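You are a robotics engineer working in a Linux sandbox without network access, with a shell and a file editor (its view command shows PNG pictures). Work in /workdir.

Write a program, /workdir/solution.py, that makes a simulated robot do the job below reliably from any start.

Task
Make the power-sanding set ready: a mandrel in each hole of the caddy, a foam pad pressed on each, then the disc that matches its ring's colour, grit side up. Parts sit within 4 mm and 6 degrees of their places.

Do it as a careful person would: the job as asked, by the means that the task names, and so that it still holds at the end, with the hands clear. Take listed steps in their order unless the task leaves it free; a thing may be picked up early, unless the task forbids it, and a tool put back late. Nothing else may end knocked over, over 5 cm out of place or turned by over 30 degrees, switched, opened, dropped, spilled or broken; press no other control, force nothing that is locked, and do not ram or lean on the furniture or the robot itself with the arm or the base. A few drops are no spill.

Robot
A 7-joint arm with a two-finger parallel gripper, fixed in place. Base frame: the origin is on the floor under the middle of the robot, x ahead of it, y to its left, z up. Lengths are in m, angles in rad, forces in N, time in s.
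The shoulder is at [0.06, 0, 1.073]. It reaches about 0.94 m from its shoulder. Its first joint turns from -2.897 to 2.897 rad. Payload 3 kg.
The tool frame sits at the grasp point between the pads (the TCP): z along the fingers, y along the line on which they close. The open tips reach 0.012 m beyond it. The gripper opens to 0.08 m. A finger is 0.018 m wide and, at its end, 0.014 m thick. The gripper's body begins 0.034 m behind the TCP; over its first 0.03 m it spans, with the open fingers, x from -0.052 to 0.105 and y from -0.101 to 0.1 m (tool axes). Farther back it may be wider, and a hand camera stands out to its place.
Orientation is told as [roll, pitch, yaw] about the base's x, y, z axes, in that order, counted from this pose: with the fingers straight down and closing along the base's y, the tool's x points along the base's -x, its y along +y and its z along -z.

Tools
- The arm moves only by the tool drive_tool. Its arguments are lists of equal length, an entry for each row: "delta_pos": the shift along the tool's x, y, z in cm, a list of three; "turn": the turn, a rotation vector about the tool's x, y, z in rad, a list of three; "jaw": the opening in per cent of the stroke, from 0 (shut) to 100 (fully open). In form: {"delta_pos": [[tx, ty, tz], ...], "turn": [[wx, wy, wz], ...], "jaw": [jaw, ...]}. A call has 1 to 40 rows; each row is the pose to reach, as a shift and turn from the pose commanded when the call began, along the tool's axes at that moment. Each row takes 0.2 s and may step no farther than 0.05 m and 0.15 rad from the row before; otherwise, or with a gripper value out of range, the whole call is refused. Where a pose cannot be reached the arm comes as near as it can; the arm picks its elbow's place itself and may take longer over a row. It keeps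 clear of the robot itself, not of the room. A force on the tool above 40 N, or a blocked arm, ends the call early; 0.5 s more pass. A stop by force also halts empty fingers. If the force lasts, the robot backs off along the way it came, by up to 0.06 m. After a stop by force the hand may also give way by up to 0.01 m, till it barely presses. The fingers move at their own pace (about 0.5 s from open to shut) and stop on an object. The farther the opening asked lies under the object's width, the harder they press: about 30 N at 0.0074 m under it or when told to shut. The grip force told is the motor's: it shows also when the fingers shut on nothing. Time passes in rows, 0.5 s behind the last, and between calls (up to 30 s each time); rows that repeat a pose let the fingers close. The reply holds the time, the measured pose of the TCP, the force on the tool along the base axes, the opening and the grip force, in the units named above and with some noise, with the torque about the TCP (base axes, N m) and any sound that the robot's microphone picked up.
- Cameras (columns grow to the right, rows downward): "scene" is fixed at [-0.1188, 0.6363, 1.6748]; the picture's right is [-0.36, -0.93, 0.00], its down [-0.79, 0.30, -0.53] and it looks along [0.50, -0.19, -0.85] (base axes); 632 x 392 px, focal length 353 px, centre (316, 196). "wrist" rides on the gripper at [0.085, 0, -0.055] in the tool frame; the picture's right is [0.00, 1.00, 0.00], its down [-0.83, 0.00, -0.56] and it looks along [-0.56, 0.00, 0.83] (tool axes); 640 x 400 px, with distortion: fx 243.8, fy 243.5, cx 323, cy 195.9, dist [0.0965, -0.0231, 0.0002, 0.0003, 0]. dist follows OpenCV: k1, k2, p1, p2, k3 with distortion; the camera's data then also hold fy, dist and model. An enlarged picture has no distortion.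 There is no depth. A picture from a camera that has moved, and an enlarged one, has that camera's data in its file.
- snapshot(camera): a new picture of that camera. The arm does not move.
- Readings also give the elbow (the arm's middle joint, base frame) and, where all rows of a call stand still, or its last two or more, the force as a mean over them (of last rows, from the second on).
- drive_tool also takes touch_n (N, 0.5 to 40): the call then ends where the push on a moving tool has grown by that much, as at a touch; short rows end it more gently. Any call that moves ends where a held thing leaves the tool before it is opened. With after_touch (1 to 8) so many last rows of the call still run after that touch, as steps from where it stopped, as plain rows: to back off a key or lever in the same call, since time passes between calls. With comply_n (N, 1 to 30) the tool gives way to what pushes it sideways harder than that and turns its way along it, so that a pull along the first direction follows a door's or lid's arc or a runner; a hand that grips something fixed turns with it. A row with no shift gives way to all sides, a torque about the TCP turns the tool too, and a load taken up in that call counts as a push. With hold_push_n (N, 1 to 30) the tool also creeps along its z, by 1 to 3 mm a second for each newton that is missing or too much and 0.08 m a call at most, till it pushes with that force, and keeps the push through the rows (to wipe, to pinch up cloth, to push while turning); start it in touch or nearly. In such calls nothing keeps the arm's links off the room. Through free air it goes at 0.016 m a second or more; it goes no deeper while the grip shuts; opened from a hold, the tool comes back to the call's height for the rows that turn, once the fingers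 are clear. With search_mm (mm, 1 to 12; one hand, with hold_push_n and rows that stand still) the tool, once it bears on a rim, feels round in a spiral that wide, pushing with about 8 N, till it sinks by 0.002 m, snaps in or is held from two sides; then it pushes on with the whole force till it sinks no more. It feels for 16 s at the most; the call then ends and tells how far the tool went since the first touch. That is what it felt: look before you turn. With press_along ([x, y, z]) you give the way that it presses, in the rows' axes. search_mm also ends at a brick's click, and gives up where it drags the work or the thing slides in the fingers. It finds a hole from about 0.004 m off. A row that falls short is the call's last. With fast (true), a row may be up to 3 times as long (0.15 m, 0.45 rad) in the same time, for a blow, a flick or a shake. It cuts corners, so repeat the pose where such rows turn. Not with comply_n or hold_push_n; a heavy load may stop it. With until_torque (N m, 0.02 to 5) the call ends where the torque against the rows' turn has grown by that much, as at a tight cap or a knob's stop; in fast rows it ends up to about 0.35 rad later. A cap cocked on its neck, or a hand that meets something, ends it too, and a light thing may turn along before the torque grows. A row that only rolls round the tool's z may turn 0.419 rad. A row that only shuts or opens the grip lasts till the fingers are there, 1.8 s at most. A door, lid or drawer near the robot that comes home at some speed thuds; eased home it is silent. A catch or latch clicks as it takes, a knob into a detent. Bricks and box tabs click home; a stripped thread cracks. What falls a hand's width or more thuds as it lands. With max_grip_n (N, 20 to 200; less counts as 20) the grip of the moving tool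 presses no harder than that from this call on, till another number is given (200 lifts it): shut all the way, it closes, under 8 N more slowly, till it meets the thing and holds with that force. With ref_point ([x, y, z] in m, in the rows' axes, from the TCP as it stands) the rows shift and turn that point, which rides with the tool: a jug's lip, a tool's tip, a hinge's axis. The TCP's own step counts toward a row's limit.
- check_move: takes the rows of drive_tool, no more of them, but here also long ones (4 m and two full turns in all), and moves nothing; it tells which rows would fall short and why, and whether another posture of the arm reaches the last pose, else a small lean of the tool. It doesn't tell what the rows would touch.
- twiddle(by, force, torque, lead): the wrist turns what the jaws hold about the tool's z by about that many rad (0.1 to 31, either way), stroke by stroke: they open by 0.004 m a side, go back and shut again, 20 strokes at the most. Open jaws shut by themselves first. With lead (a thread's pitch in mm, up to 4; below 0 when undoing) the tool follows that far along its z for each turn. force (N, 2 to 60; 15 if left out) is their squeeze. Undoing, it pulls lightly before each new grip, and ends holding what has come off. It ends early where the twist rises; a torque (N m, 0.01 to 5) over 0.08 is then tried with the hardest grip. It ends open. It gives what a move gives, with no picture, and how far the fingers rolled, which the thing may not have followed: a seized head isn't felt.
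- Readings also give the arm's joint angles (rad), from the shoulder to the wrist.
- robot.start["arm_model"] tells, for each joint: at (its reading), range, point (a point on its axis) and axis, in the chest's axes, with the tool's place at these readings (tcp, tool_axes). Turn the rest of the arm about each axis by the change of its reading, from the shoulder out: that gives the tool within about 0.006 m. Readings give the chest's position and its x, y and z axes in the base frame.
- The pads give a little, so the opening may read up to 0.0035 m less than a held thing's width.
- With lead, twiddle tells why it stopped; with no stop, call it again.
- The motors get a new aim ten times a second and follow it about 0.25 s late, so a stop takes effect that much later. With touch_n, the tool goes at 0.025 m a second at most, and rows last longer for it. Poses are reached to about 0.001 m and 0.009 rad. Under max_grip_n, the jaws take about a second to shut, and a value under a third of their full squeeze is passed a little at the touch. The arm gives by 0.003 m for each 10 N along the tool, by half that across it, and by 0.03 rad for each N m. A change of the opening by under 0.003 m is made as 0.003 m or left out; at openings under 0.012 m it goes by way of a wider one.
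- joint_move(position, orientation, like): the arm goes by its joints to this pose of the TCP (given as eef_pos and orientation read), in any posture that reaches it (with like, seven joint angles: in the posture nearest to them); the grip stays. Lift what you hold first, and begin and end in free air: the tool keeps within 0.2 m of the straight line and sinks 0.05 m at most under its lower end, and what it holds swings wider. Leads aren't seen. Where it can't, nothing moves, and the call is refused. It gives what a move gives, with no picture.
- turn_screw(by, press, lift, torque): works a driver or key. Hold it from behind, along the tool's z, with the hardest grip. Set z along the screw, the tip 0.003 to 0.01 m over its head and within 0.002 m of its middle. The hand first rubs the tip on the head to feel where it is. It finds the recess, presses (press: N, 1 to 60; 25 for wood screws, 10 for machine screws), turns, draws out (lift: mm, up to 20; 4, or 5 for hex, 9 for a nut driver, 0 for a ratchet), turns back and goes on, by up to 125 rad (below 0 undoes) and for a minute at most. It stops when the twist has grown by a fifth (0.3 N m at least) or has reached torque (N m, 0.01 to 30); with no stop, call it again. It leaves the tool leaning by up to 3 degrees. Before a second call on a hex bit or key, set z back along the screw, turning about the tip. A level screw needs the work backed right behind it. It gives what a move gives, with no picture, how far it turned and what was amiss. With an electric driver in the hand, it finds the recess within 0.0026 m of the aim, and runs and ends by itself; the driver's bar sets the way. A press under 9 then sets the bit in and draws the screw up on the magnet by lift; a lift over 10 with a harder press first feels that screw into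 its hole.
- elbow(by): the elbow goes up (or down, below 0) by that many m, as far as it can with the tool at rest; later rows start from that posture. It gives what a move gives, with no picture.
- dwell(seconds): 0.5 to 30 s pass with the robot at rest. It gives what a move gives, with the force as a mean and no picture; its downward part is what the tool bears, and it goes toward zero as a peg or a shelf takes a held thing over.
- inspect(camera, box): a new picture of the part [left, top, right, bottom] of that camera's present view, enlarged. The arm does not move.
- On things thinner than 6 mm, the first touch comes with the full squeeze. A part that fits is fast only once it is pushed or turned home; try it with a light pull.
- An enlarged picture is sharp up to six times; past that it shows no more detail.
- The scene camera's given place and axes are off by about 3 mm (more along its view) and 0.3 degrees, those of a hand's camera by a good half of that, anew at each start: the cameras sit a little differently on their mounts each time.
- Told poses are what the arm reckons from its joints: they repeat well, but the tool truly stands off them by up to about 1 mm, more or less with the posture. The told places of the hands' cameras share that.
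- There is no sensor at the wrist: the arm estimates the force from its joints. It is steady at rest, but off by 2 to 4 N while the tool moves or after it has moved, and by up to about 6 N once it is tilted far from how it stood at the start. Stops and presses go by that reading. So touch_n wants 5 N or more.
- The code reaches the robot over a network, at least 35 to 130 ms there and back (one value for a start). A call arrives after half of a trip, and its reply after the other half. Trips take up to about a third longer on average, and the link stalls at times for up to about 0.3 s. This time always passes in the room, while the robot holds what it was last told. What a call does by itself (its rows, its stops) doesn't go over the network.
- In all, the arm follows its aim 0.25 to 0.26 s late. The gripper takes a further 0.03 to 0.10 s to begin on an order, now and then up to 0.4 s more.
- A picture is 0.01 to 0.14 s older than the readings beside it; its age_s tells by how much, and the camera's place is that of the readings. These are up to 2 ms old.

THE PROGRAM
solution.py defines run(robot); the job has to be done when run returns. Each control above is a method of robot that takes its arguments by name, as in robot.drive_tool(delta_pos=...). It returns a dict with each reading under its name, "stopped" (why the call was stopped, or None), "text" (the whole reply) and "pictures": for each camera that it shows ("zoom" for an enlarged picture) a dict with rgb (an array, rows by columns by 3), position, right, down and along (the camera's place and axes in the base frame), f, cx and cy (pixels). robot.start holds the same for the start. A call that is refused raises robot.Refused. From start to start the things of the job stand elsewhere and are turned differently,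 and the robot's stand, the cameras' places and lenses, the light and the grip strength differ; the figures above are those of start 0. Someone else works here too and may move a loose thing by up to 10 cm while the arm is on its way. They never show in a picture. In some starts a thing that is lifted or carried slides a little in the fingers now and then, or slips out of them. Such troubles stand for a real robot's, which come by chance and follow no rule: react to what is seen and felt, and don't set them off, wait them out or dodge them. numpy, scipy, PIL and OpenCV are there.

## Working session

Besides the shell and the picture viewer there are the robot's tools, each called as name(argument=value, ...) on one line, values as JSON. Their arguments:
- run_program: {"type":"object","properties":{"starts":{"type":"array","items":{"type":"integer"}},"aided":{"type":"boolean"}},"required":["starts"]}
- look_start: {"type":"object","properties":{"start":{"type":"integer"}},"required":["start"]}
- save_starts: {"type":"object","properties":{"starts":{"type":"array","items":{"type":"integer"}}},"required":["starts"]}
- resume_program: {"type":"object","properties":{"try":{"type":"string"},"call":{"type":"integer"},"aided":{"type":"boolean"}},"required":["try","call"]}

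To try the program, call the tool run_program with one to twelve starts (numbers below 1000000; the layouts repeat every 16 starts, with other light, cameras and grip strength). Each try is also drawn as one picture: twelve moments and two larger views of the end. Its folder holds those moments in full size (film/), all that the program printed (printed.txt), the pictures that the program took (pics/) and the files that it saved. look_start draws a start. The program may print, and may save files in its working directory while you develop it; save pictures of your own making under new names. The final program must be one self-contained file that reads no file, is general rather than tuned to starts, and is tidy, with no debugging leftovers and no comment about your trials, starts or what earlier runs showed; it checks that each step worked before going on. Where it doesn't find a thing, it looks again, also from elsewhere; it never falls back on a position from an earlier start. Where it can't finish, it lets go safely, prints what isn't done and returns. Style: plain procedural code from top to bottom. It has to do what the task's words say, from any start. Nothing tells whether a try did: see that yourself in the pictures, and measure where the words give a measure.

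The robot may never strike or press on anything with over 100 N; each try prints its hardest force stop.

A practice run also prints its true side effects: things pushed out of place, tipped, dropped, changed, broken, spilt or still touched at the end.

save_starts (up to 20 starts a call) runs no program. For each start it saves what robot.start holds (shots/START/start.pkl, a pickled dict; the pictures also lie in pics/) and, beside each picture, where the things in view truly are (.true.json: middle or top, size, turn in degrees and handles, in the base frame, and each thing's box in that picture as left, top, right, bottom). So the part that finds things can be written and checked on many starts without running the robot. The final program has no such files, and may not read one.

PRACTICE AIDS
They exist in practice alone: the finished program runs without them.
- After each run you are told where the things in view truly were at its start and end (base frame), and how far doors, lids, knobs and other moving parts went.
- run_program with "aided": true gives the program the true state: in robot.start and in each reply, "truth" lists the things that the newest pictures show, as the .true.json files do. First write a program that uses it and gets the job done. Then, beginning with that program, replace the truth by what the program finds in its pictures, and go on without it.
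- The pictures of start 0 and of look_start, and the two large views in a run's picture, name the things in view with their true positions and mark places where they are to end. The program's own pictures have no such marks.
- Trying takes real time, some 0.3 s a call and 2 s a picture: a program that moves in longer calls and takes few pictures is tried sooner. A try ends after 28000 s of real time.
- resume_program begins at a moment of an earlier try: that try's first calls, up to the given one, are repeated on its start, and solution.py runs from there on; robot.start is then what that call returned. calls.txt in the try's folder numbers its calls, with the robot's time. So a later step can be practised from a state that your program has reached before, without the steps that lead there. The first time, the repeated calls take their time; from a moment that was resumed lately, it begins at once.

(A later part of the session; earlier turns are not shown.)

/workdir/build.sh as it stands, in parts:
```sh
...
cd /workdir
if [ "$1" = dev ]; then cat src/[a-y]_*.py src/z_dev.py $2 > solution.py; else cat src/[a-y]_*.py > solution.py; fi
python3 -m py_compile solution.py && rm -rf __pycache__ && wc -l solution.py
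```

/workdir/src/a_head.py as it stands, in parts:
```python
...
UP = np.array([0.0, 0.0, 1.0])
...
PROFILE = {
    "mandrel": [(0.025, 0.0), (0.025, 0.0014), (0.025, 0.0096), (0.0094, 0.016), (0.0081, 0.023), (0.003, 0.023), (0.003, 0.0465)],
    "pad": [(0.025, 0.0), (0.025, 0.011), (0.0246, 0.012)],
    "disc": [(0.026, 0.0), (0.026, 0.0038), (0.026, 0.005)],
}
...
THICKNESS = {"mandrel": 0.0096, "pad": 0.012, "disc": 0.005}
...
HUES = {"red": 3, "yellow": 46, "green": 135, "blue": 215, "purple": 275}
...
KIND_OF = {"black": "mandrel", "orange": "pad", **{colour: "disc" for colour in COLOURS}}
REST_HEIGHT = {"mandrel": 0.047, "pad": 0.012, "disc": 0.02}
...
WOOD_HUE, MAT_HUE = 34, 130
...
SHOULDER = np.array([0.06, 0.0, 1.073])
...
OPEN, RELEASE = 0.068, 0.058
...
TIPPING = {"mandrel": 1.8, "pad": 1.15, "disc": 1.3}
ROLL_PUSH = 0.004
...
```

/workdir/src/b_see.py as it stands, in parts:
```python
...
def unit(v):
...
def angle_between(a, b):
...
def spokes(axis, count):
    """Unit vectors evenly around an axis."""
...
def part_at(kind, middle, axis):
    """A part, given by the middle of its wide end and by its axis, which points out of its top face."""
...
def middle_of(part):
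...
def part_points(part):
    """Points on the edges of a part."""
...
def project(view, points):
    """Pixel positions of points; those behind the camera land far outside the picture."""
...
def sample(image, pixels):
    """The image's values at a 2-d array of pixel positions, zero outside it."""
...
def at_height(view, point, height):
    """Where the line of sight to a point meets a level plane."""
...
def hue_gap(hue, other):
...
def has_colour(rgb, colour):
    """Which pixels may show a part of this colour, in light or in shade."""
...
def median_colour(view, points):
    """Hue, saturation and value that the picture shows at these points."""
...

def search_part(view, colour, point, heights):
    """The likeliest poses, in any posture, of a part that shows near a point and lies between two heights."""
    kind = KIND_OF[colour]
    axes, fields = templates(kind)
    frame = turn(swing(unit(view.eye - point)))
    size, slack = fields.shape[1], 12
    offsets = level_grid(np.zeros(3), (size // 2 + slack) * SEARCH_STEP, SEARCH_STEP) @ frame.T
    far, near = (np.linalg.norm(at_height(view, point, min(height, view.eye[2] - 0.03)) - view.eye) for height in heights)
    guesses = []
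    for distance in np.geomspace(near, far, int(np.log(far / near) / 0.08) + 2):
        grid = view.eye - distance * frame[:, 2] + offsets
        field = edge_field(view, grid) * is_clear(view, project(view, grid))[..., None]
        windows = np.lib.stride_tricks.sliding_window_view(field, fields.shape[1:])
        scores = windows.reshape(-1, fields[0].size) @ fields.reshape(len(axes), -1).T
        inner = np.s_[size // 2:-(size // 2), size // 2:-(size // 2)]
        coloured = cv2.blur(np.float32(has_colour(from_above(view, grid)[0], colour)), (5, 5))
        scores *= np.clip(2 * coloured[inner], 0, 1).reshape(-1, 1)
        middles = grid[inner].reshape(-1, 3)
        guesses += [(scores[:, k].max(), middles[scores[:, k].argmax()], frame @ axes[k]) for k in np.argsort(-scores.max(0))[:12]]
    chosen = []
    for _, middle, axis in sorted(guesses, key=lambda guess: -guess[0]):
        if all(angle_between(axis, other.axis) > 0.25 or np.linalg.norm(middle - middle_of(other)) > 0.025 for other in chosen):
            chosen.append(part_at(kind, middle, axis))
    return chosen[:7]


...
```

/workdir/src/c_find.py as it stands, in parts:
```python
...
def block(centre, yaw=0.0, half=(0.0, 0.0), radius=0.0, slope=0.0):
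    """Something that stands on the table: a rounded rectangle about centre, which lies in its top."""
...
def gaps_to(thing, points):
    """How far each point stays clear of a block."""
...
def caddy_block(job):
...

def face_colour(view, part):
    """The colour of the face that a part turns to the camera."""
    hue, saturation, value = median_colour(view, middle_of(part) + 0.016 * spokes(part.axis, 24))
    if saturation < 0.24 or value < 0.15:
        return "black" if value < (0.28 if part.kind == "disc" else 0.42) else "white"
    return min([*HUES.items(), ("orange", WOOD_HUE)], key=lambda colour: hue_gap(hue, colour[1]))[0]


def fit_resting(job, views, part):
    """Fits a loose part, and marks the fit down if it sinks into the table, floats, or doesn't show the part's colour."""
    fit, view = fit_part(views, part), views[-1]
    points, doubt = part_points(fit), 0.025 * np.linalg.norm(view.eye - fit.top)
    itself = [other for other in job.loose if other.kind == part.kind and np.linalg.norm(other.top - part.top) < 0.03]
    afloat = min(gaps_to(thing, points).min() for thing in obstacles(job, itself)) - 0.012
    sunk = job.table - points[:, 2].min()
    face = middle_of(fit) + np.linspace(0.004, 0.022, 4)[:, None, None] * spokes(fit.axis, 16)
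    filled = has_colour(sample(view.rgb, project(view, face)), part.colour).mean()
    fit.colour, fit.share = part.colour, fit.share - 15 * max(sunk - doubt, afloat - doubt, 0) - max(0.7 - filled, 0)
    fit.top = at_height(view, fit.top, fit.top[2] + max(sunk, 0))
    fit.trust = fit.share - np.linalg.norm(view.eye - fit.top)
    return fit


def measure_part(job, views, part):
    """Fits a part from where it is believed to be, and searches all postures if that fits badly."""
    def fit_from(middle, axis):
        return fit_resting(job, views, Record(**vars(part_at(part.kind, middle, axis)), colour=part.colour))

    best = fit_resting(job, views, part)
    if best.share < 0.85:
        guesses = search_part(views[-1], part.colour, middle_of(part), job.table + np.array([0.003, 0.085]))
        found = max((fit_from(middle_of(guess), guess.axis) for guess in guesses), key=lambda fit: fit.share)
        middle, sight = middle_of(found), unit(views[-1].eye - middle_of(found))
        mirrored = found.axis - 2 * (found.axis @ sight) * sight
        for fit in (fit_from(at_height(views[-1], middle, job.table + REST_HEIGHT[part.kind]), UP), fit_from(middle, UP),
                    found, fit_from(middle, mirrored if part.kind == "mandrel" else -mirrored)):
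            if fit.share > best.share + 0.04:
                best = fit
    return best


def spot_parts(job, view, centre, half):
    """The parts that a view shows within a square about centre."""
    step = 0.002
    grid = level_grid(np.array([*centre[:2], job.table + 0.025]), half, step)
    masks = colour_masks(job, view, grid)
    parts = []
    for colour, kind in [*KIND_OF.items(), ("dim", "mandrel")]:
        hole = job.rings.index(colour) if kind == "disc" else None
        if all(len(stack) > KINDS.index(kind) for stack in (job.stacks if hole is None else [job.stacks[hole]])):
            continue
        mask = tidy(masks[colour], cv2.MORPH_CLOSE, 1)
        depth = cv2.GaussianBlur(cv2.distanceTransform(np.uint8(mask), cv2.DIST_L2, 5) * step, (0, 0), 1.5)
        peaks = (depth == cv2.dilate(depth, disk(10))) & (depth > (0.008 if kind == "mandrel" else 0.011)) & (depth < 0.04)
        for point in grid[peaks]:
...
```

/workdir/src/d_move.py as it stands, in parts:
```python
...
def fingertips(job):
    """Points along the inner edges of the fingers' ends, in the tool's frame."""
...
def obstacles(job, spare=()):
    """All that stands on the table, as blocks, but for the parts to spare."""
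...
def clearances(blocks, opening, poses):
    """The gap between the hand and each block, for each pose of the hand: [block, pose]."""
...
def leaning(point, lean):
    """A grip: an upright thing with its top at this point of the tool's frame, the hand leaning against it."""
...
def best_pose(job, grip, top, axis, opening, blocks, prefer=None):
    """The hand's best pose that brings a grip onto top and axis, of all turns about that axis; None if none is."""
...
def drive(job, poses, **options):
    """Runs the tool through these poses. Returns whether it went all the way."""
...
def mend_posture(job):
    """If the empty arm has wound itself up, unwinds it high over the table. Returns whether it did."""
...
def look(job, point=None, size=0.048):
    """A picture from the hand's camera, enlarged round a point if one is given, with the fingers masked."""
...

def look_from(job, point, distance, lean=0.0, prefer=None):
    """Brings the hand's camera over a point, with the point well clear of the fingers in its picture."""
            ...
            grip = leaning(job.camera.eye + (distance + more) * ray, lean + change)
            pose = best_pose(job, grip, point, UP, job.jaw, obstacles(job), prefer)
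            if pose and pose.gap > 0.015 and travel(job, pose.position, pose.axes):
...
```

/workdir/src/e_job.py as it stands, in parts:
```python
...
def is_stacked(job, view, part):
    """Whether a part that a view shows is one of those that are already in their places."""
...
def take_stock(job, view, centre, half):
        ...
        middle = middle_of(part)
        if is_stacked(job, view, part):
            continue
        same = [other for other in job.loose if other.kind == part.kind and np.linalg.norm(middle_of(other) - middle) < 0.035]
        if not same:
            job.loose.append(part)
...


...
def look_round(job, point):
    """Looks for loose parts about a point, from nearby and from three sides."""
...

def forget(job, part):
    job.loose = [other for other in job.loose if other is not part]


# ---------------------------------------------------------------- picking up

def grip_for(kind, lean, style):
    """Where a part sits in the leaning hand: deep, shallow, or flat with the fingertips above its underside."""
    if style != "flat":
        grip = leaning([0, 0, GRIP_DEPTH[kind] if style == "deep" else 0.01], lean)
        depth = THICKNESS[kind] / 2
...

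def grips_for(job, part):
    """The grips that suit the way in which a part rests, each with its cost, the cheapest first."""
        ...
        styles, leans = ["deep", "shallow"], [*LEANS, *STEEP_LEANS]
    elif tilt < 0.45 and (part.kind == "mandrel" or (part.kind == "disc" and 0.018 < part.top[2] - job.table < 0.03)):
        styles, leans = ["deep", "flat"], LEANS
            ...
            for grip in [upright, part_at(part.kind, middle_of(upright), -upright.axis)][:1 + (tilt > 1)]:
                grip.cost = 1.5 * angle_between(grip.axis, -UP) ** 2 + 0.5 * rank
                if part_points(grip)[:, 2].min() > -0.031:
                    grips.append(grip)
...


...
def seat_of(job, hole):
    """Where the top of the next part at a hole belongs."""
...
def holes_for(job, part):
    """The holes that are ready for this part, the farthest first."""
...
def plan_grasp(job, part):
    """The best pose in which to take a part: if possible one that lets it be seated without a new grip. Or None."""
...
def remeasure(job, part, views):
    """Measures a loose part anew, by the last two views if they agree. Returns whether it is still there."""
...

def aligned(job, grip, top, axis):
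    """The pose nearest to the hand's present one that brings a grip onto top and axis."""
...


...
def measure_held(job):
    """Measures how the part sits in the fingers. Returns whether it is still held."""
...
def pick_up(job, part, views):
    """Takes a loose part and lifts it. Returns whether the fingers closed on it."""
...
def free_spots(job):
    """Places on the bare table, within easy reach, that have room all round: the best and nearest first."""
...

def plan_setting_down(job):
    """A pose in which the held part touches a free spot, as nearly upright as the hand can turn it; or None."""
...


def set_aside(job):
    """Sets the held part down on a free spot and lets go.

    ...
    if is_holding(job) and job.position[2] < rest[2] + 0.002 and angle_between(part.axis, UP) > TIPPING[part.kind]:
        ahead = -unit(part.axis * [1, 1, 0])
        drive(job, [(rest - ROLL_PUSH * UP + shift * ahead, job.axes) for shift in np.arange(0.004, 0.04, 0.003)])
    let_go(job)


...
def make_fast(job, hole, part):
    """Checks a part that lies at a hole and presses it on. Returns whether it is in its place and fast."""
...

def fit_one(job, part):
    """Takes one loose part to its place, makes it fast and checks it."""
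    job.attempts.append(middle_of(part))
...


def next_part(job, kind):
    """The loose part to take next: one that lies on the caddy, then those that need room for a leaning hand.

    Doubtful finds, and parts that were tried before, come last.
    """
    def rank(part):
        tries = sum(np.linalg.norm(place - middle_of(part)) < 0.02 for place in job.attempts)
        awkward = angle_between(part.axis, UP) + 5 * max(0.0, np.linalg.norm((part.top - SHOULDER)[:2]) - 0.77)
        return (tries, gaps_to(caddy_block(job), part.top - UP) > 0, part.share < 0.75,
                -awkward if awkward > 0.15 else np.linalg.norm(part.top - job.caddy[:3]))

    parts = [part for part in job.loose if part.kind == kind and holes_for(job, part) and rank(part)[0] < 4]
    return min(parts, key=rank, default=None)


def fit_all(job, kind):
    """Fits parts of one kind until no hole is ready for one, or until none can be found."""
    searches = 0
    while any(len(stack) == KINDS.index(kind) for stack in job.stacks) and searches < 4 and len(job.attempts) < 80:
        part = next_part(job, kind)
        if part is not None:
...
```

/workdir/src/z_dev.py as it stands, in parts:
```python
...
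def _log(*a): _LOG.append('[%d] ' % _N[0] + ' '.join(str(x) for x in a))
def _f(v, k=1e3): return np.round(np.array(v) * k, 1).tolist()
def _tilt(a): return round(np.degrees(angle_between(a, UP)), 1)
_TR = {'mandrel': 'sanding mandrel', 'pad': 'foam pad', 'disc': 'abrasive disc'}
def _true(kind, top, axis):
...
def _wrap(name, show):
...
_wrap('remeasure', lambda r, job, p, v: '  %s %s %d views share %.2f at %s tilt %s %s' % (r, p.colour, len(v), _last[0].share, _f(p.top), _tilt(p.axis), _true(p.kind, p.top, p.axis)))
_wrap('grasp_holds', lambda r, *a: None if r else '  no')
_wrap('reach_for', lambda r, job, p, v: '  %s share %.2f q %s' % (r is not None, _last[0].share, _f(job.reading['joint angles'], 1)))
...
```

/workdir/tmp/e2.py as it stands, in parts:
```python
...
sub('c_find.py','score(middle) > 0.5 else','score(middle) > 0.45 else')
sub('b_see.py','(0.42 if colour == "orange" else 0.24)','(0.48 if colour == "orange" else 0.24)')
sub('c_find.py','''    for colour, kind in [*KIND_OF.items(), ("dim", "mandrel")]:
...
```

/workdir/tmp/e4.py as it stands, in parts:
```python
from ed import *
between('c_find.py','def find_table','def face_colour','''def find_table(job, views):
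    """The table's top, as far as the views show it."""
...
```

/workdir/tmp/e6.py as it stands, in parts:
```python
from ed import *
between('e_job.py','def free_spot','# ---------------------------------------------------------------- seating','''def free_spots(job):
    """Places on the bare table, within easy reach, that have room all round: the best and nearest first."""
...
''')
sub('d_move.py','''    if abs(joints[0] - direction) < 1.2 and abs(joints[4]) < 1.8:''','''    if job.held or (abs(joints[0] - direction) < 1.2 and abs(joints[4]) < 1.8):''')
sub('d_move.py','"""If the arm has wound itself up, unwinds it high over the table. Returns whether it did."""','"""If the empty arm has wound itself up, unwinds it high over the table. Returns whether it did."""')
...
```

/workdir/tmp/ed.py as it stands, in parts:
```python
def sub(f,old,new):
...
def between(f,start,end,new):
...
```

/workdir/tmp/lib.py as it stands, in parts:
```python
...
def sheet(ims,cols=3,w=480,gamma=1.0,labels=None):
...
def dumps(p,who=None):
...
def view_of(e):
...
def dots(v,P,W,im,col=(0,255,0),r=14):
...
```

View /workdir/tmp/a.png

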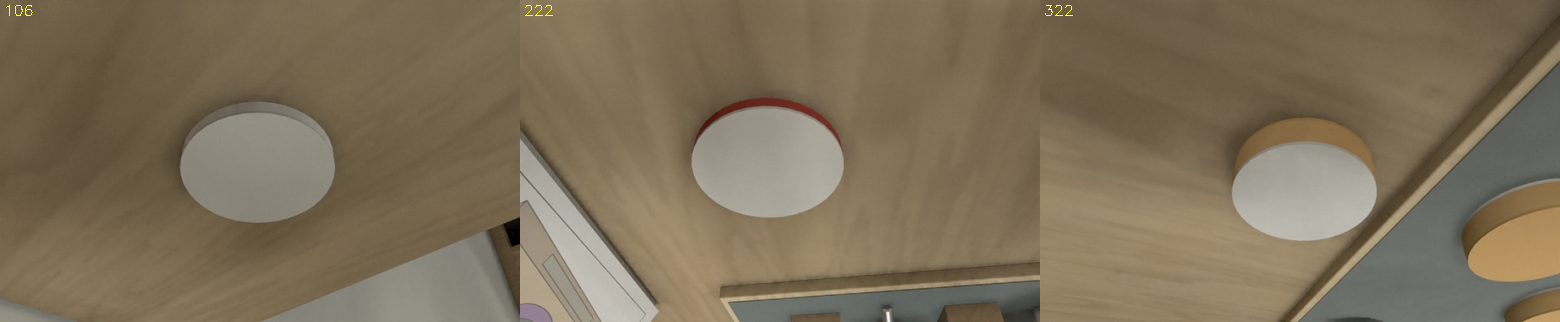

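```bash
cd /workdir/tmp && cp -r ../src src_041 && cat > e1.py <<'EOF'
from ed import *
# search by kind and shown colour
sub('b_see.py','''def search_part(view, colour, point, heights):
    """The likeliest poses, in any posture, of a part that shows near a point and lies between two heights."""
    kind = KIND_OF[colour]
''','''def search_part(view, kind, colour, point, heights):
    """The likeliest poses, in any posture, of a part that shows near a point and lies between two heights."""
''')
between('c_find.py','def face_colour','def fit_resting','''def name_colour(hsv, darkest):
    hue, saturation, value = hsv
    if saturation < 0.24 or value < 0.15:
        return "black" if value < darkest else "white"
    return min([*HUES.items(), ("orange", WOOD_HUE)], key=lambda colour: hue_gap(hue, colour[1]))[0]


def face_colour(view, part):
    """The colour of the face that a part turns to the camera."""
    face = middle_of(part) + 0.016 * spokes(part.axis, 24)
    return name_colour(median_colour(view, face), 0.28 if part.kind == "disc" else 0.42)


def shows_back(view, part):
    """Whether a pad or a disc turns its back, which is pale, to the camera."""
    return part.kind != "mandrel" and part.axis @ unit(view.eye - part.top) < -0.35


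def colour_shown(view, part):
    return "white" if shows_back(view, part) else part.colour


''')
sub('c_find.py','''    filled = has_colour(sample(view.rgb, project(view, face)), part.colour).mean()
    fit.colour, fit.share = part.colour, fit.share - 15 * max(sunk - doubt, afloat - doubt, 0) - max(0.7 - filled, 0)
''','''    fit.colour = part.colour
    filled = has_colour(sample(view.rgb, project(view, face)), colour_shown(view, fit)).mean()
    fit.share -= 15 * max(sunk - doubt, afloat - doubt, 0) + max(0.7 - filled, 0)
''')
between('c_find.py','def measure_part','def spot_parts','''def measure_part(job, views, part):
    """Fits a part from where it is believed to be, and searches all postures if that fits badly."""
    def fit_from(middle, axis):
        return fit_resting(job, views, Record(**vars(part_at(part.kind, middle, side * axis)), colour=part.colour))

    view, best = views[-1], fit_resting(job, views, part)
    side = -1 if shows_back(view, part) else 1
    if best.share < 0.85:
        heights = job.table + np.array([0.003, 0.085])
        guesses = search_part(view, part.kind, colour_shown(view, part), middle_of(part), heights)
        found = max((fit_from(middle_of(guess), guess.axis) for guess in guesses), key=lambda fit: fit.share)
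        middle, sight = middle_of(found), unit(view.eye - middle_of(found))
        mirrored = side * (found.axis - 2 * (found.axis @ sight) * sight)
        for fit in (fit_from(at_height(view, middle, job.table + REST_HEIGHT[part.kind]), UP), fit_from(middle, UP),
                    found, fit_from(middle, mirrored if part.kind == "mandrel" else -mirrored)):
            if fit.share > best.share + 0.04:
                best = fit
    return best


''')
sub('e_job.py','''        if is_stacked(job, view, part):
            continue
        same = [other for other in job.loose if other.kind == part.kind and np.linalg.norm(middle_of(other) - middle) < 0.035]
''','''        near = [other for other in job.loose if np.linalg.norm(middle_of(other) - middle) < 0.035]
        if is_stacked(job, view, part) or (part.colour == "white" and any(shows_back(view, other) for other in near)):
            continue
        same = [other for other in near if other.kind == part.kind]
''')
sub('e_job.py','''def grips_for(job, part):''','''def is_raised(job, part):
    """Whether a disc lies level on one of the posts in its tray."""
    return part.kind == "disc" and angle_between(part.axis, UP) < 0.45 and 0.018 < part.top[2] - job.table < 0.03


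def grips_for(job, part):''')
sub('e_job.py','''    elif tilt < 0.45 and (part.kind == "mandrel" or (part.kind == "disc" and 0.018 < part.top[2] - job.table < 0.03)):''',
'''    elif (tilt < 0.45 and part.kind == "mandrel") or is_raised(job, part):''')
sub('e_job.py','''** 2 + 0.5 * rank
''','''** 2 + 0.5 * rank + 4 * (tilt > 2.7 and lean < 0)
''')
sub('e_job.py','''def aligned(job, grip, top, axis):''','''def identify(job, part):
    """Tells by its rim whether a white disc is in truth a pad or a disc that lies on its back, and notes it so."""
    look_from(job, middle_of(part), 0.14, 0.4, axis=part.axis)
    view = look(job, middle_of(part))
    if not remeasure(job, part, [view]):
        return
    around = PROFILE["disc"][0][0] * spokes(part.axis, 72)
    rim = part.top + around[np.argsort(around @ (part.top - view.eye))[:16]]
    upper, middle, lower = (median_colour(view, rim - depth * part.axis) for depth in (0.0008, 0.0028, 0.0042))
    colour = name_colour(middle, 0.0)
    if colour != "white" or upper[2] < lower[2]:
        part.kind, part.colour, part.axis = KIND_OF[colour], colour, -part.axis
        back = view.eye + (part.top - view.eye) * PROFILE[part.kind][0][0] / PROFILE["disc"][0][0]
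        part.top = back + THICKNESS[part.kind] * part.axis


def aligned(job, grip, top, axis):''')
sub('d_move.py','''def look_from(job, point, distance, lean=0.0, prefer=None):''','''def look_from(job, point, distance, lean=0.0, prefer=None, axis=UP):''')
sub('d_move.py','''best_pose(job, grip, point, UP, job.jaw''','''best_pose(job, grip, point, axis, job.jaw''')
sub('e_job.py','''        forget(job, part)
        return
    for hole in holes_for(job, part):
        if np.linalg.norm(seat_of(job, hole) - part.top) < 0.005 and make_fast(job, hole, part):
            return
    if not pick_up(job, part, views):
        return
''','''        forget(job, part)
        return
    if part.colour == "white" and not is_raised(job, part) and not shows_back(views[0], part):
        identify(job, part)
    for hole in holes_for(job, part):
        if np.linalg.norm(seat_of(job, hole) - part.top) < 0.005 and make_fast(job, hole, part):
            return
    if part.kind != kind or not holes_for(job, part) or not pick_up(job, part, views):
        return
''')
sub('e_job.py','''def fit_one(job, part):
    """Takes one loose part to its place, makes it fast and checks it."""''','''def fit_one(job, part, kind):
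    """Takes one loose part, if it proves to be of this kind, to its place, makes it fast and checks it."""''')
between('e_job.py','def next_part','def fit_all','''def next_part(job, kind):
    """The loose part to take next: one that lies on the caddy, then those that need room for a leaning hand.

    Doubtful finds and parts that were tried before come late; last come white faces, which may be a part's back.
    """
    def tries(part):
        return sum(np.linalg.norm(place - middle_of(part)) < 0.02 for place in job.attempts)

    def rank(part):
        awkward = angle_between(part.axis, UP) + 5 * max(0.0, np.linalg.norm((part.top - SHOULDER)[:2]) - 0.77)
        return (tries(part), gaps_to(caddy_block(job), part.top - UP) > 0, part.share < 0.75,
                -awkward if awkward > 0.15 else np.linalg.norm(part.top - job.caddy[:3]))

    parts = [part for part in job.loose if part.kind == kind and holes_for(job, part) and tries(part) < 5]
    if not parts and kind != "mandrel":
        parts = [part for part in job.loose if part.colour == "white" and tries(part) < 2]
    return min(parts, key=rank, default=None)


''')
sub('e_job.py','fit_one(job, part)\n','fit_one(job, part, kind)\n')
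between('e_job.py','def plan_setting_down','def set_aside','''def rolling_way(position, axis):
    """The hand's places as it draws the rim of a held part, which has this axis, along the table."""
    return position - ROLL_PUSH * UP - np.arange(0.004, 0.04, 0.003)[:, None] * unit(axis * [1, 1, 0])


def plan_setting_down(job):
    """A pose in which the held part touches a free spot, as nearly upright as the hand can turn it; or None."""
    points, spots = np.vstack([part_points(job.held), fingertips(job)]), free_spots(job)
    grips = [leaning(np.zeros(3), lean) for lean in np.radians(np.arange(-57, 45, 3))]
    for grip in sorted(grips, key=lambda grip: angle_between(grip.axis, job.held.axis)):
        grip.top = points[np.argmin(points @ grip.axis)]
        overturned = angle_between(grip.axis, job.held.axis) > TIPPING[job.held.kind]
        for spot in spots:
            pose = best_pose(job, grip, spot + 0.001 * UP, UP, RELEASE, obstacles(job))
            if pose is None or pose.gap < ROLL_PUSH * overturned:
                continue
            way = [(place, pose.axes) for place in rolling_way(pose.position, pose.axes @ job.held.axis)]
            if not overturned or clearances(obstacles(job)[1:], RELEASE, way).min() > 0.01:
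                return pose
    return None


''')
sub('e_job.py','''        ahead = -unit(part.axis * [1, 1, 0])
        drive(job, [(rest - ROLL_PUSH * UP + shift * ahead, job.axes) for shift in np.arange(0.004, 0.04, 0.003)])
''','''        drive(job, [(place, job.axes) for place in rolling_way(rest, part.axis)])
''')
sub('z_dev.py',"_wrap('grasp_holds'","_wrap('identify', lambda r, job, p: '%s %s at %s tilt %s %s' % (p.kind, p.colour, _f(p.top), _tilt(p.axis), _true(p.kind, p.top, p.axis)))\n_wrap('grasp_holds'")
EOF
python3 e1.py && cat > flip2.py <<'EOF'
_fit_all = fit_all
def _snap(job, p, tag):
    r = job.robot.snapshot(camera='wrist')
    T = [t for t in r['truth'] if t['name'] in _TR.values() and np.linalg.norm(np.array(t['centre'])[:2] - p[:2]) < 0.07]
    _log(tag, [(t['name'][:1], t['centre'], t['tilt']) for t in T])
def _take(job, part, leans):
    global LEANS
    keep = LEANS
    look_from(job, middle_of(part), 0.19); views = [look(job, middle_of(part), 0.055)]
    remeasure(job, part, views)
    ok = False
    for lean in leans:
        LEANS = np.radians([lean])
        if plan_grasp(job, part): ok = pick_up(job, part, views); break
    LEANS = keep
    return ok and measure_held(job)
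def _flip(job, colour, leans):
    part = min([p for p in job.loose if p.colour == colour and p.share > .8], key=lambda p: np.linalg.norm(p.top - SHOULDER) + 9 * (p.top[2] < .75))
    if not _take(job, part, leans): _log('no take'); return
    h = job.held; f = part_at(h.kind, middle_of(h), -h.axis); h.top, h.axis = f.top, f.axis
    set_aside(job); at = job.position.copy(); at[2] = job.table + 0.005
    look_from(job, at, 0.19); look(job); _snap(job, at, 'FLIPPED %s' % colour)
    job.trays.append(block(at + 0.01 * UP, radius=0.04)); _EXTRA.append(job.trays[-1])
_EXTRA = []; _DONE = []
def fit_all(job, kind):
    if kind not in _DONE:
        _DONE.append(kind)
        for colour, leans in _PLAN.get(kind, []): mend_posture(job); _flip(job, colour, leans)
        if _EXTRA:
            job.trays = [t for t in job.trays if not any(t is e for e in _EXTRA)]
            for e in _EXTRA: look_round(job, e.centre)
            _EXTRA.clear()
    _fit_all(job, kind)
_PLAN = dict(pad=[('orange', [-39, -36, -33]), ('orange', [-39, -36, -33])], disc=[('white', [26, 18, 10]), ('yellow', [26, 18, 10]), ('blue', [26, 18, 10])])
EOF
cd .. && ./build.sh dev tmp/flip2.py
```

```text
1733 solution.py
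```

run_program(starts=[212,215,209], aided=true)

```text
start 212: the program ran to its end; ended at 1063 s after 2779 calls; force stops 0; side effects: none; picture: runs/042_start212/film.png
truly, at the start (base frame, m): mandrel caddy middle [0.479, 0.303, 0.758], turned 140.0 degrees; sanding mandrel middle [0.314, 0.728, 0.763], turned -10.0 degrees; foam pad middle [0.569, 0.103, 0.754], turned 38.0 degrees; abrasive disc middle [0.826, 0.249, 0.76], turned -45.0 degrees; sanding mandrel middle [0.387, 0.509, 0.772], turned 156.0 degrees; foam pad middle [0.665, 0.088, 0.755], turned -45.0 degrees; abrasive disc middle [0.714, 0.253, 0.76], turned -45.0 degrees; sanding mandrel middle [0.257, 0.649, 0.763], turned -58.0 degrees; foam pad middle [0.724, -0.066, 0.746], turned 150.0 degrees; abrasive disc middle [0.884, 0.191, 0.76], turned -45.0 degrees; sanding mandrel middle [0.175, 0.488, 0.763], turned -70.0 degrees; foam pad middle [0.684, 0.0, 0.755], turned -51.0 degrees; abrasive disc middle [0.83, 0.138, 0.76], turned -45.0 degrees; sanding mandrel middle [0.398, 0.669, 0.772], turned -44.0 degrees; foam pad middle [0.718, 0.142, 0.755], turned -45.0 degrees; abrasive disc middle [0.772, 0.195, 0.76], turned -45.0 degrees
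truly, at the end (base frame, m): mandrel caddy middle [0.479, 0.303, 0.758], turned 140.0 degrees; sanding mandrel middle [0.383, 0.313, 0.776], turned -40.0 degrees; foam pad middle [0.122, 0.586, 0.746], turned -133.0 degrees; abrasive disc middle [0.826, 0.249, 0.76], turned -45.0 degrees; sanding mandrel middle [0.565, 0.28, 0.776], turned 126.0 degrees; foam pad middle [0.384, 0.313, 0.805], turned -28.0 degrees; abrasive disc middle [0.714, 0.253, 0.76], turned -45.0 degrees; sanding mandrel middle [0.444, 0.261, 0.776], turned -73.0 degrees; foam pad middle [0.564, 0.28, 0.805], turned -173.0 degrees; abrasive disc middle [0.884, 0.191, 0.76], turned -45.0 degrees; sanding mandrel middle [0.442, 0.383, 0.776], turned -115.0 degrees; foam pad middle [0.507, 0.212, 0.805], turned -10.0 degrees; abrasive disc middle [0.83, 0.138, 0.76], turned -45.0 degrees; sanding mandrel middle [0.506, 0.211, 0.776], turned -84.0 degrees; foam pad middle [0.504, 0.333, 0.805], turned -10.0 degrees; abrasive disc middle [0.772, 0.195, 0.76], turned -45.0 degrees
Not done: the red ring lacks its disc.
Not done: the yellow ring lacks its pad, disc.
Not done: the green ring lacks its disc.
Not done: the blue ring lacks its disc.
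Not done: the purple ring lacks its disc.
Not done: the white ring lacks its disc.

start 215: the program ran to its end; ended at 1246 s after 1016 calls; force stops 0; side effects: none; picture: runs/042_start215/film.png
truly, at the start (base frame, m): mandrel caddy middle [0.389, 0.352, 0.758], turned -46.0 degrees; sanding mandrel middle [0.112, 0.521, 0.772], turned -52.0 degrees; foam pad middle [0.433, 0.12, 0.755], turned 49.0 degrees; abrasive disc middle [0.684, 0.249, 0.76], turned -45.0 degrees; sanding mandrel middle [0.16, 0.394, 0.772], turned 11.0 degrees; foam pad middle [0.536, 0.077, 0.755], turned 76.0 degrees; abrasive disc middle [0.573, 0.253, 0.76], turned -45.0 degrees; sanding mandrel middle [0.021, 0.567, 0.763], turned -30.0 degrees; foam pad middle [0.633, -0.021, 0.746], turned 52.0 degrees; abrasive disc middle [0.742, 0.191, 0.76], turned -45.0 degrees; sanding mandrel middle [0.293, 0.513, 0.772], turned -33.0 degrees; foam pad middle [0.519, 0.2, 0.755], turned -45.0 degrees; abrasive disc middle [0.689, 0.137, 0.76], turned -45.0 degrees; sanding mandrel middle [0.149, 0.691, 0.763], turned -27.0 degrees; foam pad middle [0.69, 0.037, 0.746], turned 130.0 degrees; abrasive disc middle [0.631, 0.195, 0.76], turned -45.0 degrees
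truly, at the end (base frame, m): mandrel caddy middle [0.389, 0.352, 0.758], turned -46.0 degrees; sanding mandrel middle [0.305, 0.383, 0.776], turned -82.0 degrees; foam pad middle [0.763, -0.004, 0.746], turned 127.0 degrees; abrasive disc middle [0.371, 0.447, 0.814], turned -45.0 degrees; sanding mandrel middle [0.428, 0.39, 0.776], turned -4.0 degrees; foam pad middle [-0.02, 0.6, 0.746], turned 114.0 degrees; abrasive disc middle [0.427, 0.39, 0.814], turned -151.0 degrees; sanding mandrel middle [0.361, 0.325, 0.776], turned -75.0 degrees; foam pad middle [0.304, 0.383, 0.805], turned 100.0 degrees; abrasive disc middle [0.483, 0.332, 0.813], turned -22.0 degrees; sanding mandrel middle [0.483, 0.332, 0.776], turned -63.0 degrees; foam pad middle [0.37, 0.448, 0.805], turned -8.0 degrees; abrasive disc middle [0.305, 0.382, 0.814], turned -38.0 degrees; sanding mandrel middle [0.417, 0.268, 0.776], turned -72.0 degrees; foam pad middle [0.427, 0.39, 0.805], turned 167.0 degrees; abrasive disc middle [0.631, 0.195, 0.76], turned -45.0 degrees
Not done: the purple ring lacks its pad, disc.
Not done: the white ring lacks its pad, disc.

start 209: the program ran to its end; ended at 1366 s after 1118 calls; force stops 0; side effects: none; picture: runs/042_start209/film.png
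truly, at the start (base frame, m): mandrel caddy middle [0.43, 0.32, 0.758], turned -45.0 degrees; sanding mandrel middle [0.285, 0.557, 0.772], turned -155.0 degrees; foam pad middle [0.549, 0.171, 0.755], turned 5.0 degrees; abrasive disc middle [0.72, 0.214, 0.76], turned -45.0 degrees; sanding mandrel middle [0.182, 0.418, 0.772], turned -165.0 degrees; foam pad middle [0.52, 0.019, 0.755], turned -169.0 degrees; abrasive disc middle [0.608, 0.218, 0.76], turned -45.0 degrees; sanding mandrel middle [0.103, 0.603, 0.763], turned -69.0 degrees; foam pad middle [0.624, -0.1, 0.746], turned -41.0 degrees; abrasive disc middle [0.778, 0.156, 0.76], turned -45.0 degrees; sanding mandrel middle [0.326, 0.484, 0.772], turned -59.0 degrees; foam pad middle [0.419, 0.13, 0.746], turned -59.0 degrees; abrasive disc middle [0.724, 0.102, 0.76], turned -45.0 degrees; sanding mandrel middle [0.184, 0.647, 0.763], turned -152.0 degrees; foam pad middle [0.612, 0.106, 0.755], turned -45.0 degrees; abrasive disc middle [0.666, 0.16, 0.76], turned -45.0 degrees
truly, at the end (base frame, m): mandrel caddy middle [0.43, 0.32, 0.758], turned -45.0 degrees; sanding mandrel middle [0.468, 0.358, 0.776], turned 159.0 degrees; foam pad middle [0.525, 0.303, 0.805], turned 20.0 degrees; abrasive disc middle [0.412, 0.416, 0.814], turned -16.0 degrees; sanding mandrel middle [0.412, 0.415, 0.776], turned 172.0 degrees; foam pad middle [0.459, 0.237, 0.805], turned 107.0 degrees; abrasive disc middle [0.46, 0.236, 0.814], turned 133.0 degrees; sanding mandrel middle [0.403, 0.293, 0.776], turned -132.0 degrees; foam pad middle [0.347, 0.35, 0.805], turned 28.0 degrees; abrasive disc middle [0.525, 0.304, 0.814], turned -23.0 degrees; sanding mandrel middle [0.525, 0.302, 0.776], turned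 -89.0 degrees; foam pad middle [0.743, -0.124, 0.765], turned -45.0 degrees; abrasive disc middle [0.007, 0.723, 0.742], turned 140.0 degrees; sanding mandrel middle [0.346, 0.35, 0.776], turned -174.0 degrees; foam pad middle [0.412, 0.416, 0.805], turned -7.0 degrees; abrasive disc middle [0.666, 0.16, 0.76], turned -45.0 degrees
Not done: the yellow ring lacks its disc.
Not done: the blue ring lacks its disc.
Not done: the purple ring lacks its pad, disc.
```

```bash
cd /workdir && for s in 212 215 209; do echo == $s; grep -h "FLIPPED\|identify\|set_aside\|no take\|survey\|look_round\|None$\|Error\|FAILED" runs/042_start$s/log.txt | cut -c1-170 | head -42; done
```

```text
== 212
[40] survey loose [6, 6, 6] stacks [0, 0, 0, 0, 0, 0] trays 5
[254] set_aside at [127.4, 605.2, 819.9]
[258] FLIPPED orange [('f', [0.141, 0.612, 0.765], 90)]
[282] set_aside at [637.7, 403.5, 819.6]
[286] FLIPPED orange [('f', [0.646, 0.396, 0.765], 90)]
[295] look_round loose [0, 4, 6]
[307] look_round loose [0, 4, 6]
[485] survey loose [0, 1, 6] stacks [2, 1, 1, 2, 2, 2] trays 5
[535] look_round loose [0, 0, 6]
[551] survey loose [0, 0, 6] stacks [2, 1, 2, 2, 2, 2] trays 5
[561] look_round loose [0, 0, 6]
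[585] set_aside at [132.9, 593.9, 809.6]
[588] travel FAILED to [126.9, 589.2, 863.3] at [132.9, 593.9, 809.6] q [2.1, 0.9, -0.3, 1.9, 1.7, -0.6, -3.6]
[591] travel FAILED to [99.3, 567.9, 855.8] at [132.9, 593.9, 809.6] q [2.1, 0.9, -0.3, 1.9, 1.7, -0.6, -3.6]
[594] travel FAILED to [157.1, 607.7, 860.3] at [132.9, 593.9, 809.6] q [2.1, 0.9, -0.3, 1.9, 1.7, -0.6, -3.6]
[597] travel FAILED to [177.6, 652.3, 838.2] at [132.9, 593.9, 809.6] q [2.1, 0.9, -0.3, 1.9, 1.7, -0.6, -3.6]
[600] travel FAILED to [143.1, 601.6, 909.0] at [132.9, 593.9, 809.6] q [2.1, 0.9, -0.3, 1.9, 1.7, -0.6, -3.6]
[603] travel FAILED to [104.0, 571.6, 905.4] at [132.9, 593.9, 809.6] q [2.1, 0.9, -0.3, 1.9, 1.7, -0.6, -3.6]
[606] travel FAILED to [185.7, 624.2, 897.9] at [132.9, 593.9, 809.6] q [2.1, 0.9, -0.3, 1.9, 1.7, -0.6, -3.6]
[609] travel FAILED to [191.1, 652.3, 887.4] at [132.9, 593.9, 809.6] q [2.1, 0.9, -0.3, 1.9, 1.7, -0.6, -3.6]
[612] travel FAILED to [161.7, 610.4, 954.7] at [132.9, 593.9, 809.6] q [2.1, 0.9, -0.3, 1.9, 1.7, -0.6, -3.6]
[615] travel FAILED to [108.8, 575.2, 955.1] at [132.9, 593.9, 809.6] q [2.1, 0.9, -0.3, 1.9, 1.7, -0.6, -3.6]
[618] travel FAILED to [214.2, 640.7, 935.5] at [132.9, 593.9, 809.6] q [2.1, 0.9, -0.3, 1.9, 1.7, -0.6, -3.6]
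[621] travel FAILED to [205.4, 649.7, 936.6] at [132.9, 593.9, 809.6] q [2.1, 0.9, -0.3, 1.9, 1.7, -0.6, -3.6]
[624] travel FAILED to [182.9, 622.6, 1009.4] at [132.9, 593.9, 809.6] q [2.1, 0.9, -0.3, 1.9, 1.7, -0.6, -3.6]
[627] travel FAILED to [114.5, 579.6, 1014.6] at [132.9, 593.9, 809.6] q [2.1, 0.9, -0.3, 1.9, 1.7, -0.6, -3.6]
[630] travel FAILED to [256.2, 644.8, 980.6] at [132.9, 593.9, 809.6] q [2.1, 0.9, -0.3, 1.9, 1.7, -0.6, -3.6]
[633] travel FAILED to [221.3, 645.1, 995.7] at [132.9, 593.9, 809.6] q [2.1, 0.9, -0.3, 1.9, 1.7, -0.6, -3.6]
[635] FLIPPED white [('f', [0.122, 0.586, 0.746], 180)]
[638] travel FAILED to [712.4, 255.5, 875.9] at [132.5, 593.0, 808.8] q [2.1, 0.9, -0.3, 1.9, 1.7, -0.6, -3.6]
[641] travel FAILED to [679.8, 267.9, 868.4] at [132.5, 593.0, 808.8] q [2.1, 0.9, -0.3, 1.9, 1.7, -0.6, -3.6]
[644] travel FAILED to [743.1, 237.7, 872.9] at [132.5, 593.0, 808.8] q [2.1, 0.9, -0.3, 1.9, 1.7, -0.6, -3.6]
[647] travel FAILED to [655.3, 288.5, 850.8] at [132.5, 593.0, 808.8] q [2.1, 0.9, -0.3, 1.9, 1.7, -0.6, -3.6]
[650] travel FAILED to [730.0, 245.3, 921.6] at [132.5, 593.0, 808.8] q [2.1, 0.9, -0.3, 1.9, 1.7, -0.6, -3.6]
[653] travel FAILED to [685.3, 265.6, 918.0] at [132.5, 593.0, 808.8] q [2.1, 0.9, -0.3, 1.9, 1.7, -0.6, -3.6]
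[656] travel FAILED to [762.0, 208.7, 910.5] at [132.5, 593.0, 808.8] q [2.1, 0.9, -0.3, 1.9, 1.7, -0.6, -3.6]
[659] travel FAILED to [647.5, 292.9, 900.0] at [132.5, 593.0, 808.8] q [2.1, 0.9, -0.3, 1.9, 1.7, -0.6, -3.6]
[662] travel FAILED to [747.7, 235.1, 967.3] at [132.5, 593.0, 808.8] q [2.1, 0.9, -0.3, 1.9, 1.7, -0.6, -3.6]
[665] travel FAILED to [690.8, 263.4, 967.7] at [132.5, 593.0, 808.8] q [2.1, 0.9, -0.3, 1.9, 1.7, -0.6, -3.6]
[668] travel FAILED to [776.1, 177.3, 948.1] at [132.5, 593.0, 808.8] q [2.1, 0.9, -0.3, 1.9, 1.7, -0.6, -3.6]
[671] travel FAILED to [639.8, 297.4, 949.2] at [132.5, 593.0, 808.8] q [2.1, 0.9, -0.3, 1.9, 1.7, -0.6, -3.6]
[674] travel FAILED to [768.9, 222.9, 1022.0] at [132.5, 593.0, 808.8] q [2.1, 0.9, -0.3, 1.9, 1.7, -0.6, -3.6]
== 215
[40] survey loose [7, 6, 6] stacks [0, 0, 0, 0, 0, 0] trays 5
[257] set_aside at [768.8, 2.5, 821.4]
[261] FLIPPED orange [('f', [0.763, -0.004, 0.746], 180)]
[289] set_aside at [-12.8, 603.9, 820.0]
[293] FLIPPED orange [('f', [-0.02, 0.6, 0.746], 180)]
[303] look_round loose [1, 4, 7]
[314] look_round loose [1, 4, 8]
[482] identify disc white at [-24.3, 596.0, 746.6] tilt 2.6 
[491] identify disc white at [769.5, -5.7, 747.2] tilt 2.9 
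[502] identify disc white at [766.8, -9.1, 745.9] tilt 2.9 
[510] identify disc white at [-13.1, 604.3, 746.1] tilt 2.8 
[525] survey loose [0, 0, 8] stacks [2, 2, 2, 2, 1, 1] trays 5
[534] look_round loose [0, 0, 8]
[550] survey loose [0, 0, 8] stacks [2, 2, 2, 2, 1, 1] trays 5
[559] look_round loose [0, 0, 8]
[582] set_aside at [71.4, 715.0, 813.4]
[586] FLIPPED white []
[608] set_aside at [699.1, -74.9, 814.2]
[613] FLIPPED yellow [('a', [0.697, -0.074, 0.742], 180)]
[636] set_aside at [132.0, 724.3, 814.9]
[640] FLIPPED blue [('a', [0.152, 0.711, 0.742], 180)]
[651] look_round loose [0, 0, 7]
[661] look_round loose [0, 0, 8]
[671] look_round loose [0, 0, 8]
[756] identify disc white at [152.4, 710.8, 744.4] tilt 0.1 ERR [0.3, -0.2, -0.1] truetilt 180
[763] identify pad orange at [74.2, 716.0, 737.3] tilt 179.9 
[772] identify disc yellow at [696.5, -73.9, 739.4] tilt 179.9 ERR [-0.5, 0.1, -0.1] truetilt 180
[784] seat FAILED holding True at [698.0, -74.0, 775.1]
[791] set_aside at [707.3, -36.3, 814.1]
[800] look_round loose [0, 1, 5]
[845] identify disc blue at [152.2, 711.1, 739.4] tilt 179.8 ERR [0.2, 0.1, -0.1] truetilt 180
[857] seat FAILED holding True at [151.0, 711.3, 774.8]
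[864] set_aside at [665.3, -10.9, 813.2]
[874] look_round loose [0, 2, 4]
[962] survey loose [0, 0, 4] stacks [3, 3, 3, 3, 1, 1] trays 5
[971] look_round loose [0, 0, 4]
[987] survey loose [0, 0, 4] stacks [3, 3, 3, 3, 1, 1] trays 5
[996] look_round loose [0, 0, 4]
== 209
[40] survey loose [6, 6, 6] stacks [0, 0, 0, 0, 0, 0] trays 5
[252] travel FAILED to [58.6, 599.4, 794.8] at [420.5, 126.2, 776.5] q [1.0, 0.5, -0.8, 2.5, 1.3, 1.1, 0.2]
[255] travel FAILED to [138.6, 679.4, 794.8] at [420.5, 126.2, 776.5] q [1.0, 0.5, -0.8, 2.5, 1.3, 1.1, 0.2]
[262] set_aside at [712.9, -108.3, 819.5]
[266] FLIPPED orange [('f', [0.721, -0.102, 0.765], 90)]
[289] set_aside at [72.1, 667.3, 821.3]
[293] FLIPPED orange [('f', [0.066, 0.676, 0.765], 90)]
[303] look_round loose [0, 4, 6]
[314] look_round loose [0, 4, 6]
[463] survey loose [0, 2, 6] stacks [2, 2, 2, 1, 1, 1] trays 5
[558] look_round loose [0, 0, 6]
[574] survey loose [0, 0, 6] stacks [2, 2, 2, 2, 1, 2] trays 5
[583] look_round loose [0, 0, 6]
[605] set_aside at [783.3, -116.9, 848.4]
[610] FLIPPED white [('f', [0.743, -0.124, 0.765], 90)]
[632] set_aside at [135.3, 743.6, 814.0]
[636] FLIPPED yellow [('a', [0.142, 0.741, 0.742], 180)]
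[660] set_aside at [45.7, 649.1, 813.9]
[664] FLIPPED blue [('a', [0.049, 0.651, 0.742], 180)]
[674] look_round loose [0, 0, 4]
[686] look_round loose [0, 0, 6]
[697] look_round loose [0, 0, 6]
[786] identify disc blue at [48.7, 650.9, 739.7] tilt 179.9 ERR [-0.3, -0.1, 0.2] truetilt 180
[798] seat FAILED holding True at [47.9, 652.0, 774.5]
[804] set_aside at [14.6, 690.6, 826.8]
[815] look_round loose [0, 0, 3]
[822] identify disc yellow at [141.7, 740.8, 739.7] tilt 180.0 ERR [-0.3, -0.2, 0.2] truetilt 180
[834] seat FAILED holding True at [142.7, 742.3, 775.1]
[841] set_aside at [28.5, 698.0, 818.0]
[851] look_round loose [0, 0, 4]
[859] identify disc white at [24.1, 723.6, 749.5] tilt 1.2 ERR [-0.8, -0.3, 0.0] truetilt 180
[903] identify disc blue at [7.8, 723.1, 739.7] tilt 179.8 ERR [0.7, 0.1, 0.2] truetilt 180
[903] plan_grasp disc blue at [7.8, 723.1, 739.7] tilt 179.8 -> None
[907] plan_grasp disc blue at [7.3, 723.1, 739.6] tilt 179.9 -> None
[911] plan_grasp disc blue at [7.2, 722.8, 740.0] tilt 179.9 -> None
[915] plan_grasp disc blue at [7.3, 722.9, 740.0] tilt 179.8 -> None
[919] plan_grasp disc blue at [7.3, 723.0, 739.8] tilt 179.8 -> None
[927] identify pad orange at [793.9, -147.8, 737.5] tilt 179.9 
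[943] survey loose [0, 0, 1] stacks [3, 2, 3, 2, 1, 3] trays 5
[952] look_round loose [0, 0, 1]
[968] survey loose [0, 0, 1] stacks [3, 2, 3, 2, 1, 3] trays 5
[977] look_round loose [0, 0, 1]
```

```bash
cd /workdir/tmp && cat > t19.py <<'EOF'
from lib import *
ims=[];labs=[]
for e in dumps(sys.argv[1],['identify']):
    j=e['job']; v=view_of(e)
    c=v.eye+v.axes[2]*.14
    ray=unit(np.array([(v.rgb.shape[1]/2-v.centre[0])/v.focal[0],(v.rgb.shape[0]/2-v.centre[1])/v.focal[1],1])@v.axes)
    W=[p for p in j.loose if p.colour=='white']
    if not W: continue
    p=max(W,key=lambda p: unit(p.top-v.eye)@ray)
    f=measure_part(j,[v],p)
    around=.026*spokes(f.axis,72); rim=f.top+around[np.argsort(around@(f.top-v.eye))[:16]]
    D=np.arange(-.0008,.0062,.0006)
    H=np.array([median_colour(v,rim-d*f.axis) for d in D])
    print(e['dir'][-4:-1],e['call'],'share %.2f ang %.0f dist %.0f z %.1f'%(f.share,np.degrees(angle_between(f.axis,unit(v.eye-f.top))),1e3*np.linalg.norm(v.eye-f.top),f.top[2]*1e3),'S',np.int32(H[:,1]*100),'V',np.int32(H[:,2]*100))
    im=(255*(v.raw/255)**.7).astype(np.uint8)
    for d,col in ((0,(0,255,0)),(.005,(255,0,0))): dots(v,rim-d*f.axis,np.ones(16),im,col)
    c=np.int32(project(v,f.top)); r=int(.036*v.focal[0]/np.linalg.norm(v.eye-f.top)); im=cv2.copyMakeBorder(im,r,r,r,r,0)
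    ims.append(im[c[1]:c[1]+2*r,c[0]:c[0]+2*r].copy()); labs.append(e['call'])
sheet(ims,5,320,1,labs)
EOF
python3 t19.py 042
```

```text
209 786 share 0.84 ang 46 dist 142 z 744.7 S [ 8  9  7 15 54 70 71 70 68 52  8 27] V [61 58 50 41 35 36 36 36 36 32 27 30]
209 822 share 0.85 ang 43 dist 141 z 744.7 S [11 13 22 46 72 83 84 85 82 75 65 53] V [51 49 48 47 47 47 48 48 47 44 37 32]
209 859 share 0.89 ang 8 dist 192 z 749.5 S [14 14 14 13 13 14 13 13 13 13 13 12] V [59 59 60 60 60 59 59 59 59 59 59 59]
209 903 share 0.89 ang 51 dist 161 z 744.7 S [11 12 12 17 64 72 72 71 71 56  9 37] V [52 49 39 31 27 28 28 28 28 25 21 25]
209 927 share 0.77 ang 47 dist 187 z 744.6 S [ 0  4 17 25 26 26 27 27 28 32 36 39] V [69 61 42 38 38 38 38 38 36 33 28 27]
212 1208 share 0.84 ang 4 dist 165 z 756.4 S [17 14 13 11 10  8  7  6  6  5  5  5] V [59 62 64 67 69 71 73 74 75 76 76 76]
215 482 share 0.72 ang 46 dist 143 z 746.6 S [ 9  9  8  8  9  9  9 10 19 34 53 68] V [42 43 43 42 42 42 42 41 33 28 27 27]
215 491 share 0.76 ang 52 dist 146 z 747.2 S [ 5  4  5  5  5  5  5  7 14 24 47 61] V [53 53 53 54 54 54 54 53 46 45 43 43]
215 502 share 0.76 ang 46 dist 144 z 745.9 S [ 6  7  8  7  7  7  7  9 18 30 51 66] V [47 47 47 47 47 48 47 46 38 35 33 33]
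215 510 share 0.75 ang 54 dist 157 z 746.1 S [ 5  5  5  5  5  6  6  7 16 25 48 63] V [58 57 56 56 56 55 55 52 39 36 35 34]
215 756 share 0.88 ang 46 dist 142 z 744.4 S [10 14 21  4 59 76 77 73 71 41 21 39] V [39 34 22 14 11 12 13 13 12 10 13 15]
215 763 share 0.92 ang 42 dist 142 z 745.3 S [ 9 12 24 27 25 25 26 24 24 27 34 41] V [46 41 28 27 28 29 29 28 28 28 24 21]
215 772 share 0.88 ang 46 dist 142 z 744.4 S [ 7 12 33 62 86 92 92 92 89 80 63 48] V [41 35 26 25 25 25 25 25 25 23 20 19]
215 845 share 0.89 ang 46 dist 143 z 744.4 S [ 8 10 11 16 62 72 74 74 72 51  3 33] V [47 43 32 24 21 22 22 22 22 19 18 22]
```

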